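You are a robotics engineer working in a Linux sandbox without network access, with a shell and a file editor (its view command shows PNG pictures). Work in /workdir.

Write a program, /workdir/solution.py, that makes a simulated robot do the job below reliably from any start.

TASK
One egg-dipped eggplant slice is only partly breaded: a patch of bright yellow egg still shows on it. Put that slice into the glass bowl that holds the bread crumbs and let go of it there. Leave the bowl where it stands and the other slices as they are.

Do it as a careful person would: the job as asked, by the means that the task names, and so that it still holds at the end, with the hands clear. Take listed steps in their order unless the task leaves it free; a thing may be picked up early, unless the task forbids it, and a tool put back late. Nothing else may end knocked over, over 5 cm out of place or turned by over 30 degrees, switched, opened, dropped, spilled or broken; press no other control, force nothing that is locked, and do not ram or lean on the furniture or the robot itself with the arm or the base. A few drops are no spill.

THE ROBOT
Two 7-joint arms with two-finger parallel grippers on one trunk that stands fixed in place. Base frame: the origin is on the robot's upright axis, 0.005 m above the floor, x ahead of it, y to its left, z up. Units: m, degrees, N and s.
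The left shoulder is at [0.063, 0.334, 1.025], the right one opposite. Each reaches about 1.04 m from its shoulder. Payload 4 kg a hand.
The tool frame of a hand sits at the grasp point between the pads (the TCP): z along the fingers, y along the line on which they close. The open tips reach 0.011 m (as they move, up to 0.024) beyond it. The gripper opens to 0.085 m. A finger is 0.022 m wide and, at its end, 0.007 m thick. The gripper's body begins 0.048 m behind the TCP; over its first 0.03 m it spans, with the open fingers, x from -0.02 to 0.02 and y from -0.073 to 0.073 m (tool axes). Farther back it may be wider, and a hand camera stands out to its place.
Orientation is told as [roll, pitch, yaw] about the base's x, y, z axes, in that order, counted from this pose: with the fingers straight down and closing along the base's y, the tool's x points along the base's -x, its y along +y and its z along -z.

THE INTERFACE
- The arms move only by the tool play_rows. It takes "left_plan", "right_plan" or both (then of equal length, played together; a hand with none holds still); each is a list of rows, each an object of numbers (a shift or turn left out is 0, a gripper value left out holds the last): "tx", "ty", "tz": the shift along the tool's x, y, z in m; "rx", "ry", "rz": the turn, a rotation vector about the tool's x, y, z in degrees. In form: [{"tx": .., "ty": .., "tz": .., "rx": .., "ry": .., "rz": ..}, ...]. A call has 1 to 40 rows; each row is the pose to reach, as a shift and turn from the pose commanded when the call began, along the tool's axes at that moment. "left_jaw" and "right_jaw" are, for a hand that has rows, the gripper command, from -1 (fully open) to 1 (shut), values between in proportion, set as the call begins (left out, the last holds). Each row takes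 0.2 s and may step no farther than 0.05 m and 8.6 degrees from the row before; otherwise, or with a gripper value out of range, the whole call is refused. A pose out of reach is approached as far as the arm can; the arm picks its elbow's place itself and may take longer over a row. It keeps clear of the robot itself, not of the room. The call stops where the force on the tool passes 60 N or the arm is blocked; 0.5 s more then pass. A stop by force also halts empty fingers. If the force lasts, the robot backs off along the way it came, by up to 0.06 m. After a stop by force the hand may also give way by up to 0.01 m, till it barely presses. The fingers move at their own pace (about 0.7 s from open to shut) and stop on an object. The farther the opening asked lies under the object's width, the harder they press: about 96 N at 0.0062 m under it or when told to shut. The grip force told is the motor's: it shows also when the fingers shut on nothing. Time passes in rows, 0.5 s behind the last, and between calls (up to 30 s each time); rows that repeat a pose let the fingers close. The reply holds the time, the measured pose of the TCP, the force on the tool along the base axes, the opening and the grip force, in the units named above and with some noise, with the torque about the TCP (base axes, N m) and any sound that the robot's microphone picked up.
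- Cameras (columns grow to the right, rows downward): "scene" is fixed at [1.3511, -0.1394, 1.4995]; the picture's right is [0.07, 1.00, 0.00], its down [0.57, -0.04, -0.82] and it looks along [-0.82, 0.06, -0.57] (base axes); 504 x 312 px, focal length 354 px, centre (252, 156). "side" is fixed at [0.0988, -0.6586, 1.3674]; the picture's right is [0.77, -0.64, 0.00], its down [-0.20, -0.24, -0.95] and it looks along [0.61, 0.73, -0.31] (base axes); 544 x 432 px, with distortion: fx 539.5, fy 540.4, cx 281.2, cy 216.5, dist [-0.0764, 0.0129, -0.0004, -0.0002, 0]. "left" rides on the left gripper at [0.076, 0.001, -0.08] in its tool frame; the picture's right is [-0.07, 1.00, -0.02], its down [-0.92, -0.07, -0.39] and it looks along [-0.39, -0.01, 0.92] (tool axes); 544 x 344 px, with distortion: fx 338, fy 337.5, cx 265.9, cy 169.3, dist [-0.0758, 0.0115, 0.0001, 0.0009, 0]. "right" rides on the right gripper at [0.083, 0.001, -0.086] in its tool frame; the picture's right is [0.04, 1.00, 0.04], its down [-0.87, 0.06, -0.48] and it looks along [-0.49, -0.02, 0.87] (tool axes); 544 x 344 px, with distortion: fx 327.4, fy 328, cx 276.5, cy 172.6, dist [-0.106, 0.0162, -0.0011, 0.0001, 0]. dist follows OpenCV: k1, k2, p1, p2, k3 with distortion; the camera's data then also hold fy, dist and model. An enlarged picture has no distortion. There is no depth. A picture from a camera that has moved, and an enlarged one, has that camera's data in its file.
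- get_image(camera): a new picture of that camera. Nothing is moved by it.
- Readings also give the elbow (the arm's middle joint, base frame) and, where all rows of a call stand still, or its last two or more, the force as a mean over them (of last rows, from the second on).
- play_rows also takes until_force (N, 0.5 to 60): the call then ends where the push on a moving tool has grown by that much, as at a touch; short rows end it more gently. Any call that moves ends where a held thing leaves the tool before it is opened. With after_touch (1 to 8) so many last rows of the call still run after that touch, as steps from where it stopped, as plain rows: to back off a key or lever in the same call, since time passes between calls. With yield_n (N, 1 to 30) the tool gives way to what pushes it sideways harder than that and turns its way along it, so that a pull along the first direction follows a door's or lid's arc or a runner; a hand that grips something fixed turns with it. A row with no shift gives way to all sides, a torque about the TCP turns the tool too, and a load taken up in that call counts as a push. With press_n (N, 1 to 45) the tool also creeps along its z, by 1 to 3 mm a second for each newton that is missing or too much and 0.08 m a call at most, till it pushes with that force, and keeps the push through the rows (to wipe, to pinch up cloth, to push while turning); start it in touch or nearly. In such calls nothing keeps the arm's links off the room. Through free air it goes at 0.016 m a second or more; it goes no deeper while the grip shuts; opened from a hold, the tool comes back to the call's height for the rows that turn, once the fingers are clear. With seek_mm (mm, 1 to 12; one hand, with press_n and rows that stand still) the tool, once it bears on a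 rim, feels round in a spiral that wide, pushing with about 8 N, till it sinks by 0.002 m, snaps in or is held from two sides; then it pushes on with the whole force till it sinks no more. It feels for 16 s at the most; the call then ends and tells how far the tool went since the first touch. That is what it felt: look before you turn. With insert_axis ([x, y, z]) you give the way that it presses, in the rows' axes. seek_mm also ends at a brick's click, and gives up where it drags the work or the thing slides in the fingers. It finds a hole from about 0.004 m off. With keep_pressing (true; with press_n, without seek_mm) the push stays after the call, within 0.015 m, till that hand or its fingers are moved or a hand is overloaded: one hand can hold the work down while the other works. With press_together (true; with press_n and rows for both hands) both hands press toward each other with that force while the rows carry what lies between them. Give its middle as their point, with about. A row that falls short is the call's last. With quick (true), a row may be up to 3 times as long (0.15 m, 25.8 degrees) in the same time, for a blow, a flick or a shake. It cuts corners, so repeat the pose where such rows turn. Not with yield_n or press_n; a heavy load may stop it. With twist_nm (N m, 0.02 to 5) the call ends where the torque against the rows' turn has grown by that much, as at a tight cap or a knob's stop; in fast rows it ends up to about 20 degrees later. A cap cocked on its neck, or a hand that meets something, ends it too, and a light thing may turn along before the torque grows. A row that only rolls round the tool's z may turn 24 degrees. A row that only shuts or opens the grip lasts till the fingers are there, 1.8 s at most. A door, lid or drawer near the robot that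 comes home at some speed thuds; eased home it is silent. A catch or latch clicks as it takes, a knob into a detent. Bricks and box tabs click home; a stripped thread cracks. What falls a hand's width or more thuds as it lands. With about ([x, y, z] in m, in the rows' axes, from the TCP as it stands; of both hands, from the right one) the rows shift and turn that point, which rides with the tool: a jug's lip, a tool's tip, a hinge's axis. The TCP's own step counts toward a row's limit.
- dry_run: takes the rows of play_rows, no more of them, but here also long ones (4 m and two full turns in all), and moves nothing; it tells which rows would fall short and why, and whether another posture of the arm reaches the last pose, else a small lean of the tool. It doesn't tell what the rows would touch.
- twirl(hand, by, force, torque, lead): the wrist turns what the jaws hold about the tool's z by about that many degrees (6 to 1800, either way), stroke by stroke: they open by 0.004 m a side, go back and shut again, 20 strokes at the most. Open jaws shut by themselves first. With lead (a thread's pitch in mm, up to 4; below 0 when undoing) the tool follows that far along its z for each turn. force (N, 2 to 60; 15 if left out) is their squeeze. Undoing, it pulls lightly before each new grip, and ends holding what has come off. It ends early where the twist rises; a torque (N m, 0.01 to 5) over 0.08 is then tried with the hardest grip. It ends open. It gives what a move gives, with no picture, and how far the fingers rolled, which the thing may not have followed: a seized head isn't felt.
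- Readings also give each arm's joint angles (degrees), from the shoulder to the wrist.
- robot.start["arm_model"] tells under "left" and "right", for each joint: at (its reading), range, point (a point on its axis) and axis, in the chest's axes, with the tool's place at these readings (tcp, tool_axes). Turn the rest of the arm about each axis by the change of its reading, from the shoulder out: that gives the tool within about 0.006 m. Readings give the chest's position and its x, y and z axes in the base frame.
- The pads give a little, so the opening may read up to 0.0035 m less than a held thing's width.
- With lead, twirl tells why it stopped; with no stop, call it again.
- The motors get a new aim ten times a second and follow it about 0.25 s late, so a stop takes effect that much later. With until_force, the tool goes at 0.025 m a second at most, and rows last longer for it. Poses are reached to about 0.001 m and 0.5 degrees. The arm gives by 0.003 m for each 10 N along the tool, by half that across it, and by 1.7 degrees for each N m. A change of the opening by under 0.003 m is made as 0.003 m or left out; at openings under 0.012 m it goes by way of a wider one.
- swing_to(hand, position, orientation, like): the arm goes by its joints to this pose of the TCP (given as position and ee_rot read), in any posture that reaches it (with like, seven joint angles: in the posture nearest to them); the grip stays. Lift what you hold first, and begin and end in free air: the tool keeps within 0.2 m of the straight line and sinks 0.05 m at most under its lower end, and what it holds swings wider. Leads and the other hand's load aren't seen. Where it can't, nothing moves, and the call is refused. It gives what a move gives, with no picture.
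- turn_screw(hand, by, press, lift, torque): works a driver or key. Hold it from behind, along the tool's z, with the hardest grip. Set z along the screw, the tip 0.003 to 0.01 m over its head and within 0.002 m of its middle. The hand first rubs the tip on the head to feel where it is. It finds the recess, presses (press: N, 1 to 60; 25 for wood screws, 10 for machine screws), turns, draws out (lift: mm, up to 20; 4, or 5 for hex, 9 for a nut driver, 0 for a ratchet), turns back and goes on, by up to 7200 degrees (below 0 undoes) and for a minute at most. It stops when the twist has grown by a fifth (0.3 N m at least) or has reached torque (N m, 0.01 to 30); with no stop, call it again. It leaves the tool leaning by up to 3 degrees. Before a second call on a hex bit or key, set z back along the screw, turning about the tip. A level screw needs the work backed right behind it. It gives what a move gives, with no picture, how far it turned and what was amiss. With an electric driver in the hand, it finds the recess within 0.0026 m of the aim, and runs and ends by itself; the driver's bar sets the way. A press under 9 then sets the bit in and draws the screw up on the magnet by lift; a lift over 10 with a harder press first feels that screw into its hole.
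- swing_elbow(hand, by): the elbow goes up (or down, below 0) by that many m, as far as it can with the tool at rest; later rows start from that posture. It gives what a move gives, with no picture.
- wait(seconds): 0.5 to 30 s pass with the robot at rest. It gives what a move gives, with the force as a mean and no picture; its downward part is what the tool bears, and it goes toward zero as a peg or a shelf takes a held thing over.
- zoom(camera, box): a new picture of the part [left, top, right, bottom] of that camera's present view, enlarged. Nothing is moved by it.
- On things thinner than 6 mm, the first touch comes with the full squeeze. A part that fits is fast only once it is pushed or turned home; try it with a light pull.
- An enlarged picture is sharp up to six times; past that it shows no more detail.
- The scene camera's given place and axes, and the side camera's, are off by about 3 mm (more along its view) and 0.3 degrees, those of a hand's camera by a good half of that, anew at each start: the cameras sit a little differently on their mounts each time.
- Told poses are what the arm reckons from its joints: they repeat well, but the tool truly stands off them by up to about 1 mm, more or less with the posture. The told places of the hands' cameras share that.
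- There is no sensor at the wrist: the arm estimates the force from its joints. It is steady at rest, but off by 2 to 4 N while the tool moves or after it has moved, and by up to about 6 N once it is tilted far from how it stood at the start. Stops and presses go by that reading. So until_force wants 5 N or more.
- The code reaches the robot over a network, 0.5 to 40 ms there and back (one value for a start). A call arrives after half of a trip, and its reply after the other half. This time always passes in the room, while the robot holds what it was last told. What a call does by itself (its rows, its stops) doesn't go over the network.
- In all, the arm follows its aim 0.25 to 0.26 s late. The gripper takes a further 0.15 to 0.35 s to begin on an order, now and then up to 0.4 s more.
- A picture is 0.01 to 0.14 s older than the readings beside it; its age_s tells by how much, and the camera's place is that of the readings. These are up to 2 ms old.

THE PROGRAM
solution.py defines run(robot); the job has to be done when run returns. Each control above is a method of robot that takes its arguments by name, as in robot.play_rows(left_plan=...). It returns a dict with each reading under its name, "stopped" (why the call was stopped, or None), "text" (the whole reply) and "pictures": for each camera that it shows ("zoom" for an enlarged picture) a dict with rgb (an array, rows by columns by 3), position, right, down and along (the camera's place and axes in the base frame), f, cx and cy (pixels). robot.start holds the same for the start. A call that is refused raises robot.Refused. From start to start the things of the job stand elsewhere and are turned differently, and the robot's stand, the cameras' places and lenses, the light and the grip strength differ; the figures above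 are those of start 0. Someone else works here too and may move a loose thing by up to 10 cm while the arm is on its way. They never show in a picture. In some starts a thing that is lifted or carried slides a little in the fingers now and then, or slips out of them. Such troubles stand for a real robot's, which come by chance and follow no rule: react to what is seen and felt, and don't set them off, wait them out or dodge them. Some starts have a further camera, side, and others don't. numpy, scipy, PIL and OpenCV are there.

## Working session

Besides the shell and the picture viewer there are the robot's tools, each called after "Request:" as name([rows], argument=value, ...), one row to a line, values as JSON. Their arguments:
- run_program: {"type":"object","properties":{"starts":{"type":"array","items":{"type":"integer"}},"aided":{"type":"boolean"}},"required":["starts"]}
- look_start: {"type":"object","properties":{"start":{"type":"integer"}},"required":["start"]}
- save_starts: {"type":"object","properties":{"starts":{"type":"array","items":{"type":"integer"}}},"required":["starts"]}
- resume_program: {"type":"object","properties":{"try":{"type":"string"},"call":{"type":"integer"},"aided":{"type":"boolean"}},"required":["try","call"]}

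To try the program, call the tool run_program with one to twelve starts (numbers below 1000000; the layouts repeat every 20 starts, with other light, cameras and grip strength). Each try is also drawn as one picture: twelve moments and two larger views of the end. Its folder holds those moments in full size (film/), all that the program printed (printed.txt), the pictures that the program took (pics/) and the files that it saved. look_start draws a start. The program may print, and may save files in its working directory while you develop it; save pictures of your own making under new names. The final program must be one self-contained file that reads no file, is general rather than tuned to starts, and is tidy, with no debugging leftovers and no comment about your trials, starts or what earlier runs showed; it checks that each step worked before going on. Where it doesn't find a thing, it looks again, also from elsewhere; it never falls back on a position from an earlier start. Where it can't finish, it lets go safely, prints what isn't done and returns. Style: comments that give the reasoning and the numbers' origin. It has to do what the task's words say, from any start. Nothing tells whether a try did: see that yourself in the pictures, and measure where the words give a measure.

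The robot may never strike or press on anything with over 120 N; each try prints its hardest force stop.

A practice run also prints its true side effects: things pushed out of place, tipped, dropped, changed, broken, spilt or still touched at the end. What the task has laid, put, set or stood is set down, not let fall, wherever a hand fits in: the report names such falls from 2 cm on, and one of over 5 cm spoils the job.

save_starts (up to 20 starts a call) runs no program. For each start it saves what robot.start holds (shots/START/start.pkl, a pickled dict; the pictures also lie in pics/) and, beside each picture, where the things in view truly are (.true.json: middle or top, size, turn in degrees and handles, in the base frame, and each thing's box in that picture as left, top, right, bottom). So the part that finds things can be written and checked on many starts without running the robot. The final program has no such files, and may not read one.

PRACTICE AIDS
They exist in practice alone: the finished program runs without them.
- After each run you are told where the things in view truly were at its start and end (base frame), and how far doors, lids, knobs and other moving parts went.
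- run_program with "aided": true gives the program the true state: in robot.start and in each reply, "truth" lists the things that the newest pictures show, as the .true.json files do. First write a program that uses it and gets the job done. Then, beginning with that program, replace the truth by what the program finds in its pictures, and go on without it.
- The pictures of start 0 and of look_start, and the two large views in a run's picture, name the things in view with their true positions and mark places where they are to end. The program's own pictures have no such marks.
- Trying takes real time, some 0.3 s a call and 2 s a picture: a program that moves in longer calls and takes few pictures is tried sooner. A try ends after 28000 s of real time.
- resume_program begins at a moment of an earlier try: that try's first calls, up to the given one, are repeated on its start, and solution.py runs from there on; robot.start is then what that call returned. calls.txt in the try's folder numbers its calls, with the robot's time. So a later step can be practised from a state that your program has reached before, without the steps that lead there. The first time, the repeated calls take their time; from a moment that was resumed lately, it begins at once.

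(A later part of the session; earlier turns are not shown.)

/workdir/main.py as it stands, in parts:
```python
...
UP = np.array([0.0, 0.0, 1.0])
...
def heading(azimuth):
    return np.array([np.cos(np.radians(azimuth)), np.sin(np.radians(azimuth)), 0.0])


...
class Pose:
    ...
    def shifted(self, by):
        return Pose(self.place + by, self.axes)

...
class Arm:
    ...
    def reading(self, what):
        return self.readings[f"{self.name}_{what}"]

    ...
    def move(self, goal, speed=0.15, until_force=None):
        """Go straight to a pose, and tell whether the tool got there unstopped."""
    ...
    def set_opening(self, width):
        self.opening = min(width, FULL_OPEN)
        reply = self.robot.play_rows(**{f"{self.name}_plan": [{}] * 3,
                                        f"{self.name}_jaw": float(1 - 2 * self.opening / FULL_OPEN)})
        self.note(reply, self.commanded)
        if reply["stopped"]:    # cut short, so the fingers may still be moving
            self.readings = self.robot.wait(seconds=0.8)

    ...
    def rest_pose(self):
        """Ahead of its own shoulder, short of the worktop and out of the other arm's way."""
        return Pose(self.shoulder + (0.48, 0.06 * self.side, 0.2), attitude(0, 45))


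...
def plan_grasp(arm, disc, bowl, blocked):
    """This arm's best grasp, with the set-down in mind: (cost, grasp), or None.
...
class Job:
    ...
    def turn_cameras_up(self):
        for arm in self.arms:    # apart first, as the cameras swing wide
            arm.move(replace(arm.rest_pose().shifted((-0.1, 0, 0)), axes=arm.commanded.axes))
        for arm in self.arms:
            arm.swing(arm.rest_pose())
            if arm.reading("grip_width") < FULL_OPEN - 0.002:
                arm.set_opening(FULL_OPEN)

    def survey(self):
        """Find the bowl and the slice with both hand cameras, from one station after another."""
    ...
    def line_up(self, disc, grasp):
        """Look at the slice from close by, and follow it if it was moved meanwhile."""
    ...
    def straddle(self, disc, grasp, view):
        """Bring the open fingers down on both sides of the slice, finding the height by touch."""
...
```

Request:
run_program(starts=[21,0,22,26], aided=true)

```text
start 21: the program ran to its end; ended at 500 s after 385 calls; force stops 0; side effects: raw was pushed out of place; picture: runs/014_start21/film.png
truly, at the start (base frame, m): egg-dipped eggplant slice middle [0.856, -0.057, 0.931], turned 62.0 degrees; crumb bowl top [0.813, -0.231, 0.911], turned 176.0 degrees
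truly, at the end (base frame, m): egg-dipped eggplant slice middle [0.945, -0.08, 0.931], turned 61.0 degrees; crumb bowl top [0.813, -0.231, 0.911], turned 176.0 degrees; raw eggplant slice middle [1.017, -0.059, 0.93], turned -13.0 degrees; wooden cutting board middle [1.026, -0.009, 0.916], turned -8.0 degrees; glass egg bowl middle [1.027, -0.225, 0.941], turned -5.0 degrees; glass crumb bowl middle [0.813, -0.231, 0.941], turned 176.0 degrees; garlic powder jar middle [1.116, -0.147, 0.972], turned -1.0 degrees; far cart drawer middle [0.947, -0.041, 0.769], slid to 0.0 (shut 0.0, open 0.28); brown jar cap middle [1.116, -0.147, 1.033], turned -1.0 degrees; blue canister lid middle [1.164, -0.025, 0.931], turned -8.0 degrees; bread crumb canister middle [1.183, -0.214, 0.992], turned 28.0 degrees; raw eggplant slice middle [1.199, 0.05, 0.943], turned 12.0 degrees; raw eggplant slice middle [1.202, 0.053, 0.931], turned 32.0 degrees; breaded eggplant slice middle [0.987, 0.224, 0.915], turned -7.0 degrees; breaded eggplant slice middle [0.906, 0.238, 0.916], turned -6.0 degrees; foil seal middle [1.19, -0.215, 1.087], turned to 12.0 degrees (shut 0.0, open 150.0)
truly, parts that move: far cart drawer slides from 0 (shut) to 280 (open) mm: 0 at the start, 0 to 0 on the way, 0 at the end; foil seal turns from 0 (shut) to 150 (open) degrees: 12 at the start, 12 to 12 on the way, 12 at the end
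85 (2.3)!64:2/64:2 (1.9)!66:4/64:2 (2.3)!67:10/65:2 (2.3)63:4/64:1 (2.0)!65:2/65:1 (2.1)!65:1/65:2 (2.2)!64:4/64:2 (1.1)65:3/65:1
79 (2.1)!65:5/64:2 (1.1)64:5/65:1 (2.2)!66:1/65:2 (1.1)64:5/65:1 (2.2)!65:2/65:1 (1.2)64:6/65:2 (1.1)64:10/65:2 (2.1)!65:1/65:1
74 (1.1)65:3/65:2 (1.3)62:3/62:3 (1.1)65:2/65:2 (2.0)!64:4/63:2 (1.9)!66:5/64:2 (2.0)!66:6/64:2 (1.9)!65:2/65:2 (2.0)!65:2/65:1
70 (1.1)!64:2/64:2 (1.6)64:2/64:2 (1.2)62:3/62:3 (1.1)63:4/62:3 (1.4)64:1/64:2 (1.9)!!68:10/74:0 (1.4)64:2/64:2 (1.8)!65:6/61:0
st (2.0)!!65:3/63:2 (1.5)!70:11/65:1 (1.1)!65:3/64:1 (0.9)!64:2/64:2 (1.3)!!74:0/65:2 (1.4)!67:5/65:1 (1.3)!!74:0/64:1 (1.0)!59:10/64:1
uf (2.3)!65:1/65:1 (2.5)!65:3/65:1 (1.4)62:3/62:3 (1.3)62:15/65:1 (2.1)!65:5/64:2 (1.5)63:2/63:2 (2.8)!74:0/65:2 (2.4)!64:3/64:1
0.0727346506912607

start 0: the program ran to its end; ended at 481 s after 385 calls; force stops 0; side effects: none; picture: runs/014_start0/film.png
truly, at the start (base frame, m): egg-dipped eggplant slice middle [0.89, -0.026, 0.921], turned 62.0 degrees; crumb bowl top [0.835, -0.204, 0.9], turned 2.0 degrees
truly, at the end (base frame, m): egg-dipped eggplant slice middle [0.954, -0.036, 0.921], turned 65.0 degrees; crumb bowl top [0.835, -0.204, 0.9], turned 2.0 degrees; raw eggplant slice middle [1.033, -0.041, 0.92], turned 2.0 degrees; wooden cutting board middle [1.06, 0.021, 0.905], turned -8.0 degrees; glass crumb bowl middle [0.835, -0.204, 0.93], turned 2.0 degrees; glass egg bowl middle [1.04, -0.202, 0.93], turned -7.0 degrees; far cart drawer middle [0.966, -0.016, 0.758], slid to 0.0 (shut 0.0, open 0.28); garlic powder jar middle [1.131, -0.127, 0.962], turned -3.0 degrees; brown jar cap middle [1.131, -0.127, 1.022], turned -3.0 degrees; blue canister lid middle [1.197, 0.006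, 0.92], turned -8.0 degrees; breaded eggplant slice middle [0.982, 0.244, 0.905], turned -8.0 degrees; breaded eggplant slice middle [1.066, 0.228, 0.905], turned -6.0 degrees; breaded eggplant slice middle [0.902, 0.261, 0.906], turned -2.0 degrees; bread crumb canister middle [1.196, -0.196, 0.981], turned 26.0 degrees; raw eggplant slice middle [1.232, 0.082, 0.933], turned 12.0 degrees; raw eggplant slice middle [1.236, 0.084, 0.921], turned 32.0 degrees
truly, parts that move: far cart drawer slides from 0 (shut) to 280 (open) mm: 0 at the start, 0 to 0 on the way, 0 at the end
85 (1.3)65:4/65:4 (2.1)!66:2/62:4 (1.7)!65:3/65:2 (1.1)64:2/64:2 (1.3)64:3/64:4 (1.1)65:2/65:3 (2.0)!66:2/64:2 (1.7)!65:2/65:2
79 (2.2)!66:2/64:3 (1.9)!66:2/64:2 (1.3)64:3/64:3 (1.4)64:4/64:3 (1.3)65:2/65:2 (1.9)!66:5/64:2 (1.1)64:2/64:2 (1.7)!66:1/62:4
74 (1.1)64:2/64:3 (1.3)65:2/65:2 (1.8)!66:2/65:2 (1.3)65:2/64:3 (1.1)65:2/65:2 (1.1)64:2/64:2 (1.3)64:3/64:3 (1.7)!66:2/64:2
70 (1.3)64:3/64:3 (0.9)65:2/65:2 (1.1)64:2/64:2 (1.3)64:3/64:2 (1.1)64:2/64:3 (1.1)65:2/65:2 (1.1)65:2/65:2 (1.6)!65:2/65:1
st (1.1)63:4/63:3 (1.1)63:3/63:3 (1.1)63:3/63:3 (1.6)!65:1/65:2 (1.1)63:3/63:3 (1.1)63:3/63:3 (1.5)!64:2/64:1 (1.6)!65:2/64:2
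uf (1.9)64:3/64:3 (1.2)65:2/65:2 (1.9)!65:2/65:2 (1.9)!65:3/64:2 (2.0)!66:2/64:2 (2.1)!65:2/65:2 (1.4)65:2/65:2 (1.3)64:2/64:2
0.06846937524561594

start 22: the program ran to its end; ended at 486 s after 385 calls; force stops 0; side effects: none; picture: runs/014_start22/film.png
truly, at the start (base frame, m): egg-dipped eggplant slice middle [0.871, -0.059, 0.916], turned 62.0 degrees; crumb bowl top [0.84, -0.228, 0.895], turned -1.0 degrees
truly, at the end (base frame, m): egg-dipped eggplant slice middle [0.918, -0.072, 0.916], turned 62.0 degrees; crumb bowl top [0.84, -0.228, 0.895], turned -1.0 degrees; raw eggplant slice middle [0.996, -0.071, 0.915], turned -5.0 degrees; wooden cutting board middle [1.04, -0.011, 0.9], turned -8.0 degrees; glass crumb bowl middle [0.84, -0.228, 0.925], turned -1.0 degrees; glass egg bowl middle [1.036, -0.227, 0.925], turned -7.0 degrees; far cart drawer middle [0.961, -0.042, 0.753], slid to 0.0 (shut 0.0, open 0.28); garlic powder jar middle [1.164, -0.133, 0.957], turned 18.0 degrees; brown jar cap middle [1.164, -0.133, 1.017], turned 18.0 degrees; blue canister lid middle [1.178, -0.025, 0.915], turned -8.0 degrees; bread crumb canister middle [1.192, -0.221, 0.976], turned 26.0 degrees; raw eggplant slice middle [1.212, 0.05, 0.928], turned 12.0 degrees; raw eggplant slice middle [1.216, 0.053, 0.916], turned 32.0 degrees; dish soap middle [0.974, -0.407, 1.003], turned 72.0 degrees; foil seal middle [1.2, -0.222, 1.071], turned to 12.0 degrees (shut 0.0, open 150.0); breaded eggplant slice middle [0.966, 0.273, 0.9], turned -13.0 degrees
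truly, parts that move: far cart drawer slides from 0 (shut) to 280 (open) mm: 0 at the start, 0 to 0 on the way, 0 at the end; foil seal turns from 0 (shut) to 150 (open) degrees: 12 at the start, 12 to 12 on the way, 12 at the end
85 (1.1)65:2/65:2 (1.3)65:3/65:3 (1.3)64:2/65:3 (1.3)65:2/65:2 (1.3)65:2/65:3 (1.3)65:2/65:2 (1.9)65:2/65:3 (2.1)65:2/65:2
79 (1.1)65:3/65:3 (1.1)65:3/65:3 (1.9)65:2/65:2 (1.2)64:2/65:2 (1.9)65:3/65:2 (1.2)64:2/65:2 (1.2)64:3/64:3 (1.8)64:2/65:2
74 (1.1)65:3/65:3 (1.1)65:3/65:4 (1.6)64:2/65:2 (1.2)65:2/65:2 (1.1)65:2/65:2 (1.8)65:2/65:2 (1.1)65:2/65:2 (1.1)65:1/65:2
70 (1.7)65:2/65:2 (1.6)60:21/65:1 (1.7)!65:2/65:2 (2.3)!65:2/65:1 (1.6)65:2/65:2 (1.6)65:2/65:2 (1.6)66:2/66:6 (2.1)!65:2/65:1
st (1.1)64:2/64:3 (1.0)65:1/65:2 (1.0)65:1/65:1 (1.1)64:2/64:2 (0.9)64:2/64:2 (1.1)64:2/64:2 (1.0)64:2/64:3 (1.1)64:2/64:2
uf (1.1)65:3/65:3 (1.9)65:3/65:3 (1.2)65:2/65:2 (1.2)65:2/65:2 (1.3)65:2/65:2 (1.3)65:2/65:2 (1.1)65:2/65:3 (1.3)65:2/65:1
0.06890212613851077

start 26: the program ran to its end; ended at 487 s after 385 calls; force stops 0; side effects: none; picture: runs/014_start26/film.png
truly, at the start (base frame, m): egg-dipped eggplant slice middle [0.861, 0.066, 0.923], turned 70.0 degrees; crumb bowl top [0.842, -0.135, 0.903], turned -93.0 degrees
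truly, at the end (base frame, m): egg-dipped eggplant slice middle [0.927, 0.081, 0.923], turned 78.0 degrees; crumb bowl top [0.842, -0.135, 0.903], turned -93.0 degrees; raw eggplant slice middle [1.006, 0.069, 0.922], turned 10.0 degrees; wooden cutting board middle [1.022, 0.138, 0.908], turned 0.0 degrees; glass egg bowl middle [1.035, -0.083, 0.933], turned 0.0 degrees; far cart drawer middle [0.938, 0.092, 0.761], slid to 0.0 (shut 0.0, open 0.28); garlic powder jar middle [1.116, 0.003, 0.964], turned 4.0 degrees; brown jar cap middle [1.116, 0.003, 1.025], turned 4.0 degrees; glass crumb bowl middle [0.842, -0.135, 0.933], turned -93.0 degrees; blue canister lid middle [1.16, 0.143, 0.923], turned 0.0 degrees; breaded eggplant slice middle [0.918, 0.347, 0.907], turned 0.0 degrees; breaded eggplant slice middle [1.0, 0.344, 0.908], turned 1.0 degrees; breaded eggplant slice middle [0.834, 0.351, 0.908], turned 1.0 degrees; raw eggplant slice middle [1.184, 0.222, 0.935], turned 20.0 degrees; bread crumb canister middle [1.189, -0.057, 0.984], turned 33.0 degrees; raw eggplant slice middle [1.187, 0.226, 0.923], turned 40.0 degrees
truly, parts that move: far cart drawer slides from 0 (shut) to 280 (open) mm: 0 at the start, 0 to 0 on the way, 0 at the end
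85 (1.8)64:0/66:4 (1.3)65:2/65:3 (1.1)65:3/65:3 (1.2)65:3/65:3 (2.1)65:3/65:3 (1.3)65:3/65:3 (1.3)65:2/65:2 (1.2)65:3/65:3
79 (1.3)65:3/65:4 (1.9)65:3/65:3 (1.9)65:4/65:2 (1.1)65:3/65:3 (1.8)65:3/65:2 (1.2)65:2/65:3 (1.1)65:2/65:2 (1.1)65:3/65:2
74 (1.1)65:3/65:3 (0.9)65:2/65:3 (1.9)65:3/65:2 (1.1)65:3/65:3 (1.1)65:2/65:3 (1.9)65:3/65:3 (0.9)65:3/65:2 (1.3)65:2/65:3
70 (1.1)65:2/65:3 (2.1)65:3/65:3 (1.1)65:2/65:3 (2.3)!65:3/65:2 (1.9)!66:2/65:5 (1.6)65:2/65:2 (1.9)!65:2/65:2 (1.6)58:13/65:2
st (1.9)65:3/65:3 (1.1)64:11/63:19 (0.9)65:2/65:3 (1.8)!68:14/65:2 (1.9)!65:2/65:2 (1.1)65:2/65:3 (1.1)64:2/64:3 (1.5)57:12/65:2
uf (1.3)65:2/65:3 (1.3)65:3/65:3 (1.1)65:2/65:2 (1.1)65:2/65:2 (1.1)65:2/65:2 (1.1)65:3/65:2 (1.3)65:2/65:2 (1.3)65:2/65:2
0.07252568136754672
```

```bash
cd /workdir && cat > tmp/exp_carry.py <<'EOF'


def run(robot):
    job = Job(robot); job.turn_cameras_up(); disc = job.survey()
    plans = [(plan_grasp(arm, disc, job.bowl, []), arm) for arm in job.arms]
    _, grasp, job.arm = min([(*p, a) for p, a in plans if p], key=lambda p: p[0])
    arm = job.arm; H = arm.name; home = disc.middle.copy()
    for a in job.arms:
        if a is not arm: a.move(a.rest_pose())
    res = {}
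    def st(): return f"{1000*arm.reading('grip_width'):.0f}:{arm.squeeze}{'!' if arm.readings['stopped'] else ''}"
    try:
      for w in WIDTHS:
        disc, grasp, view = job.line_up(disc, grasp)
        disc, grasp = job.straddle(disc, grasp, view)
        arm.set_opening(w / 1000); out = [st()]
        arm.readings = robot.wait(seconds=2); out.append(st())
        p = arm.commanded
        for goal, v in ((p.shifted(0.018 * UP), .06), (p.shifted(0.018 * UP + (0, .1, 0)), .12), (p.shifted(0.018 * UP), .12), (p.shifted(0.018 * UP + (0, .1, 0)), .12), (p.shifted(0.018 * UP), .12)):
            arm.move(goal, v); out.append(st().split(':')[1])
            if arm.readings['stopped']: out.append(st()); break
        t = [t for t in robot.get_image(camera=H)['truth'] if t['name'].startswith('egg-d')]
        out.append(str([(x['tilt'], round(1000 * (x['centre'][2] + .006 - disc.middle[2]))) for x in t]))
        arm.move(p.shifted((home - disc.middle) * (1, 1, 0)), .04); arm.set_opening(0.085)
        arm.move(arm.commanded.shifted(0.03 * UP))
        print(w, f"W{1000*grasp.width:.1f}", *out)
    except Setback as e: print(e)
EOF
(cat main.py; echo "WIDTHS=[64,64,64,66,66,68,68,64]"; cat tmp/exp_carry.py) > solution.py
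```

```text
(no output)
```

Request:
run_program(starts=[21,0,22,25,27], aided=true)

```text
start 21: the program ran to its end; ended at 233 s after 149 calls; force stops 0; side effects: none; picture: runs/015_start21/film.png
truly, at the start (base frame, m): egg-dipped eggplant slice middle [0.856, -0.057, 0.931], turned 62.0 degrees; crumb bowl top [0.813, -0.231, 0.911], turned 176.0 degrees
truly, at the end (base frame, m): egg-dipped eggplant slice middle [0.857, -0.057, 0.931], turned 62.0 degrees; crumb bowl top [0.813, -0.231, 0.911], turned 176.0 degrees; raw eggplant slice middle [0.968, -0.072, 0.93], turned 0.0 degrees; wooden cutting board middle [1.026, -0.009, 0.916], turned -8.0 degrees; glass crumb bowl middle [0.813, -0.231, 0.941], turned 176.0 degrees; far cart drawer middle [0.947, -0.041, 0.769], slid to 0.0 (shut 0.0, open 0.28); glass egg bowl middle [1.027, -0.225, 0.941], turned -5.0 degrees; garlic powder jar middle [1.116, -0.147, 0.972], turned -1.0 degrees; brown jar cap middle [1.116, -0.147, 1.033], turned -1.0 degrees; breaded eggplant slice middle [0.906, 0.238, 0.916], turned -6.0 degrees; breaded eggplant slice middle [0.987, 0.224, 0.915], turned -7.0 degrees; blue canister lid middle [1.164, -0.025, 0.931], turned -8.0 degrees; breaded eggplant slice middle [1.068, 0.21, 0.916], turned -7.0 degrees; raw eggplant slice middle [1.199, 0.05, 0.943], turned 12.0 degrees; pepper mill middle [0.953, -0.405, 0.996], turned 67.0 degrees; raw eggplant slice middle [1.202, 0.053, 0.931], turned 32.0 degrees
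truly, parts that move: far cart drawer slides from 0 (shut) to 280 (open) mm: 0 at the start, 0 to 0 on the way, 0 at the end
64 W72.0 65:1.4 65:1.4 1.1 0.8 1.5 0.9 1.5 [(0, 16)]
64 W72.1 65:1.0 65:1.2 1.7 1.4 0.9 1.6 1.4 [(0, 18)]
64 W71.8 65:1.5 65:1.0 0.4 1.3 1.3 1.5 1.8 [(0, 20)]
66 W71.8 70:7.6 64:1.7 1.2 1.4 1.7 1.3 1.2 [(0, 17)]
66 W71.9 64:2.5 64:2.1 2.2 1.7 1.6 2.0 2.0 [(0, 18)]
68 W71.9 68:1.3 68:1.3 0.7 0.2 1.3 0.9 0.9 [(0, 19)]
68 W71.9 68:1.6 68:1.4 0.9 0.9 1.1 0.9 1.2 [(0, 18)]
64 W71.8 65:1.2 65:1.2 0.8 0.7 1.1 1.3 1.5 [(0, 18)]

start 0: the program ran to its end; ended at 222 s after 147 calls; force stops 0; side effects: none; picture: runs/015_start0/film.png
truly, at the start (base frame, m): egg-dipped eggplant slice middle [0.89, -0.026, 0.921], turned 62.0 degrees; crumb bowl top [0.835, -0.204, 0.9], turned 2.0 degrees
truly, at the end (base frame, m): egg-dipped eggplant slice middle [0.891, -0.027, 0.921], turned 65.0 degrees; crumb bowl top [0.835, -0.204, 0.9], turned 2.0 degrees; raw eggplant slice middle [1.001, -0.041, 0.92], turned 0.0 degrees; wooden cutting board middle [1.06, 0.021, 0.905], turned -8.0 degrees; glass crumb bowl middle [0.835, -0.204, 0.93], turned 2.0 degrees; far cart drawer middle [0.966, -0.016, 0.758], slid to 0.0 (shut 0.0, open 0.28); glass egg bowl middle [1.04, -0.202, 0.93], turned -7.0 degrees; garlic powder jar middle [1.131, -0.127, 0.962], turned -3.0 degrees; brown jar cap middle [1.131, -0.127, 1.022], turned -3.0 degrees; breaded eggplant slice middle [0.902, 0.261, 0.906], turned -2.0 degrees; breaded eggplant slice middle [0.982, 0.244, 0.905], turned -8.0 degrees; breaded eggplant slice middle [1.066, 0.228, 0.905], turned -6.0 degrees; blue canister lid middle [1.197, 0.006, 0.92], turned -8.0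 degrees; foil-lined baking pan middle [1.035, 0.291, 0.91], turned -8.0 degrees; can of tomatoes middle [1.004, -0.363, 0.95], turned 118.0 degrees; bread crumb canister middle [1.196, -0.196, 0.981], turned 26.0 degrees
truly, parts that move: far cart drawer slides from 0 (shut) to 280 (open) mm: 0 at the start, 0 to 0 on the way, 0 at the end
64 W71.4 65:4.1 65:4.4 3.5 3.9 3.6 4.2 3.3 [(0, 17)]
64 W71.6 65:1.9 65:1.6 1.8 2.0 1.6 1.7 2.4 [(0, 19)]
64 W68.7 64:2.3 64:2.3 2.1 2.4 1.7 2.3 2.0 [(3, 16)]
66 W68.6 66:1.3 66:0.8 0.8 1.1 0.9 0.8 0.6 [(6, 15)]
66 W68.6 66:1.8 66:2.3 1.7 0.7 1.5 1.1 1.6 [(1, 19)]
68 W68.7 68:0.7 68:1.0 0.1 0.1 0.0 0.0 0.0 [(0, 1)]
68 W68.5 68:0.8 68:0.7 0.1 0.0 0.0 0.2 0.1 [(0, 1)]
64 W68.6 65:2.1 65:2.4 0.9 2.1 1.8 1.6 1.9 [(0, 18)]

start 22: the program ran to its end; ended at 218 s after 142 calls; force stops 0; side effects: none; picture: runs/015_start22/film.png
truly, at the start (base frame, m): egg-dipped eggplant slice middle [0.871, -0.059, 0.916], turned 62.0 degrees; crumb bowl top [0.84, -0.228, 0.895], turned -1.0 degrees
truly, at the end (base frame, m): egg-dipped eggplant slice middle [0.875, -0.06, 0.916], turned 60.0 degrees; crumb bowl top [0.84, -0.228, 0.895], turned -1.0 degrees; raw eggplant slice middle [0.982, -0.073, 0.915], turned 0.0 degrees; glass crumb bowl middle [0.84, -0.228, 0.925], turned -1.0 degrees; wooden cutting board middle [1.04, -0.011, 0.9], turned -8.0 degrees; far cart drawer middle [0.961, -0.042, 0.753], slid to 0.0 (shut 0.0, open 0.28); glass egg bowl middle [1.036, -0.227, 0.925], turned -7.0 degrees; garlic powder jar middle [1.164, -0.133, 0.957], turned 18.0 degrees; brown jar cap middle [1.164, -0.133, 1.017], turned 18.0 degrees; blue canister lid middle [1.178, -0.025, 0.915], turned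 -8.0 degrees; breaded eggplant slice middle [0.966, 0.273, 0.9], turned -13.0 degrees; breaded eggplant slice middle [0.887, 0.295, 0.901], turned -13.0 degrees; breaded eggplant slice middle [1.045, 0.252, 0.9], turned -13.0 degrees; raw eggplant slice middle [1.212, 0.05, 0.928], turned 12.0 degrees; dish soap middle [0.974, -0.407, 1.003], turned 72.0 degrees; bread crumb canister middle [1.192, -0.221, 0.976], turned 26.0 degrees
truly, parts that move: far cart drawer slides from 0 (shut) to 280 (open) mm: 0 at the start, 0 to 0 on the way, 0 at the end
64 W70.1 65:2.2 65:3.0 1.8 1.8 2.4 2.2 1.8 [(1, 18)]
64 W70.5 65:2.2 65:2.8 2.8 3.0 2.4 2.9 2.0 [(0, 18)]
64 W70.3 65:2.5 65:3.0 2.0 2.1! 65:2.1! [(2, 14)]
66 W70.1 66:2.2 67:2.2 1.3 1.3 0.9 0.7 1.2 [(2, 14)]
66 W70.3 67:1.8 67:2.1 1.5 1.3 1.1 1.5 1.5 [(4, 11)]
68 W70.5 68:1.4 68:1.4 1.2 0.3 1.2 0.7 0.9 [(0, 17)]
68 W70.3 69:1.2 69:0.8 0.5 1.3 1.2 1.1 0.8 [(1, 18)]
64 W70.6 65:2.9 65:2.6 2.2 2.3 1.6 1.3 1.3 [(5, 12)]

start 25: the program ran to its end; ended at 238 s after 150 calls; force stops 0; side effects: none; picture: runs/015_start25/film.png
truly, at the start (base frame, m): egg-dipped eggplant slice middle [0.841, 0.116, 0.925], turned 75.0 degrees; crumb bowl top [0.83, -0.062, 0.904], turned 178.0 degrees
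truly, at the end (base frame, m): egg-dipped eggplant slice middle [0.842, 0.114, 0.925], turned 94.0 degrees; crumb bowl top [0.83, -0.062, 0.904], turned 178.0 degrees; raw eggplant slice middle [0.953, 0.126, 0.924], turned 13.0 degrees; wooden cutting board middle [0.995, 0.2, 0.909], turned 5.0 degrees; glass crumb bowl middle [0.83, -0.062, 0.935], turned 178.0 degrees; far cart drawer middle [0.921, 0.153, 0.763], slid to 0.0 (shut 0.0, open 0.28); glass egg bowl middle [1.032, -0.014, 0.935], turned 5.0 degrees; garlic powder jar middle [1.106, 0.078, 0.966], turned 9.0 degrees; breaded eggplant slice middle [0.805, 0.415, 0.91], turned 3.0 degrees; breaded eggplant slice middle [0.891, 0.415, 0.909], turned 3.0 degrees; foil-lined baking pan middle [0.942, 0.475, 0.914], turned 1.0 degrees; breaded eggplant slice middle [0.815, 0.518, 0.909], turned 3.0 degrees; breaded eggplant slice middle [0.908, 0.522, 0.909], turned 3.0 degrees
truly, parts that move: far cart drawer slides from 0 (shut) to 280 (open) mm: 0 at the start, 0 to 0 on the way, 0 at the end
64 W70.2 65:2.3 65:1.9 1.9 1.5 1.9 1.3 1.8 [(0, 17)]
64 W70.4 65:2.9 65:2.0 1.5 2.4 2.2 2.1 1.5 [(2, 15)]
64 W70.5 65:2.6 65:2.5 1.5 1.9 1.6 2.1 1.5 [(1, 13)]
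66 W70.5 66:1.8 67:1.2 1.7 1.4 1.3 1.0 1.3 [(0, 16)]
66 W70.4 67:1.5 67:1.3 1.2 1.2 1.7 1.0 0.9 [(0, 17)]
68 W70.5 68:1.5 68:1.5 1.1 0.0 0.0 0.1 0.1 [(0, -1)]
68 W70.5 68:0.4 68:1.5 1.0 0.7 0.7 0.5 0.8 [(0, 17)]
64 W70.6 65:2.6 65:2.6 2.2 1.7 1.4 1.7 1.3 [(1, 16)]

start 27: the program ran to its end; ended at 233 s after 147 calls; force stops 0; side effects: none; picture: runs/015_start27/film.png
truly, at the start (base frame, m): egg-dipped eggplant slice middle [0.888, 0.204, 0.926], turned 76.0 degrees; crumb bowl top [0.89, 0.05, 0.906], turned -174.0 degrees
truly, at the end (base frame, m): egg-dipped eggplant slice middle [0.89, 0.204, 0.926], turned 79.0 degrees; crumb bowl top [0.89, 0.05, 0.906], turned -174.0 degrees; raw eggplant slice middle [0.999, 0.217, 0.925], turned 14.0 degrees; glass crumb bowl middle [0.89, 0.05, 0.936], turned -174.0 degrees; wooden cutting board middle [1.04, 0.292, 0.91], turned 6.0 degrees; far cart drawer middle [0.961, 0.238, 0.764], slid to 0.0 (shut 0.0, open 0.28); glass egg bowl middle [1.076, 0.074, 0.936], turned 6.0 degrees; brown jar cap middle [1.147, 0.168, 1.028], turned 10.0 degrees; breaded eggplant slice middle [0.827, 0.485, 0.911], turned 6.0 degrees; breaded eggplant slice middle [0.913, 0.49, 0.91], turned 6.0 degrees; can of tomatoes middle [1.027, -0.074, 0.956], turned -32.0 degrees; blue canister lid middle [1.178, 0.311, 0.926], turned 6.0 degrees; breaded eggplant slice middle [0.998, 0.496, 0.911], turned 6.0 degrees; foil-lined baking pan middle [0.96, 0.553, 0.915], turned 5.0 degrees; raw eggplant slice middle [1.193, 0.392, 0.938], turned 26.0 degrees; breaded eggplant slice middle [1.089, 0.511, 0.911], turned 6.0 degrees
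truly, parts that move: far cart drawer slides from 0 (shut) to 280 (open) mm: 0 at the start, 0 to 0 on the way, 0 at the end
64 W72.2 65:2.7 65:2.1 1.7 2.2 1.8 2.1 2.3 [(0, 16)]
64 W71.7 65:2.5 65:2.4 2.0 2.2 2.2 2.1 2.2 [(0, 16)]
64 W72.0 65:2.1 65:2.2 1.7 1.7 1.5 1.7 1.2 [(0, 17)]
66 W72.3 66:1.8 66:2.5 1.5 1.5 1.3 1.2 1.4 [(0, 17)]
66 W72.2 66:1.1 66:1.5 1.5 1.4 0.8 0.6 1.0 [(0, 18)]
68 W72.0 68:1.3 68:1.1 0.8 0.3 0.3 0.9 0.2 [(0, 17)]
68 W72.1 69:0.4 69:1.1 0.4 0.9 0.6 0.7 1.1 [(0, 18)]
64 W72.1 65:1.8 65:2.3 1.6 1.0 1.5 1.7 1.4 [(0, 17)]
```

```bash
cd /workdir && cat > tmp/exp_dent.py <<'EOF'


def run(robot):
    import pickle
    job = Job(robot); job.turn_cameras_up()
    job.slice_in = lambda *a: None
    disc = job.survey()
    plans = [(plan_grasp(arm, disc, job.bowl, []), arm) for arm in job.arms]
    _, grasp, job.arm = min([(*p, a) for p, a in plans if p], key=lambda p: p[0])
    arm = job.arm; H = arm.name; home = disc.middle.copy()
    for a in job.arms:
        if a is not arm: a.move(a.rest_pose())
    out = []
    try:
      for w in WIDTHS + [None]:
        disc, grasp, view = job.line_up(disc, grasp)
        disc, grasp = job.straddle(disc, grasp, view)
        out.append(f"W{1000*grasp.width:.1f}")
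        if w is None: break
        ev = 0; F = []
        for i in range(5):
            r = robot.play_rows(**{H + "_plan": [{}], H + "_jaw": 1 - 2 * w / 85})
            r2 = robot.wait(seconds=1.5)
            ev += bool(r["stopped"]) or (r[H + "_finger_force"] > r2[H + "_finger_force"] + 7)
            F.append(r2[H + "_finger_force"])
            arm.readings = r2; arm.commanded = arm.pose if r["stopped"] else arm.commanded
            if i == 4: arm.move(arm.commanded.shifted((home - disc.middle) * (1, 1, 0) - 0.006 * heading(grasp.azimuth)), .04)
            arm.set_opening(0.085)
        out.append(f"[{w}: ev{ev} F{np.mean(F):.1f}]")
        arm.move(arm.commanded.shifted(0.03 * UP))
    except Setback as e: print(e)
    print(*out)
EOF
(cat main.py; echo "WIDTHS=[66,66,64,64,62,62]"; cat tmp/exp_dent.py) > solution.py
```

```text
(no output)
```

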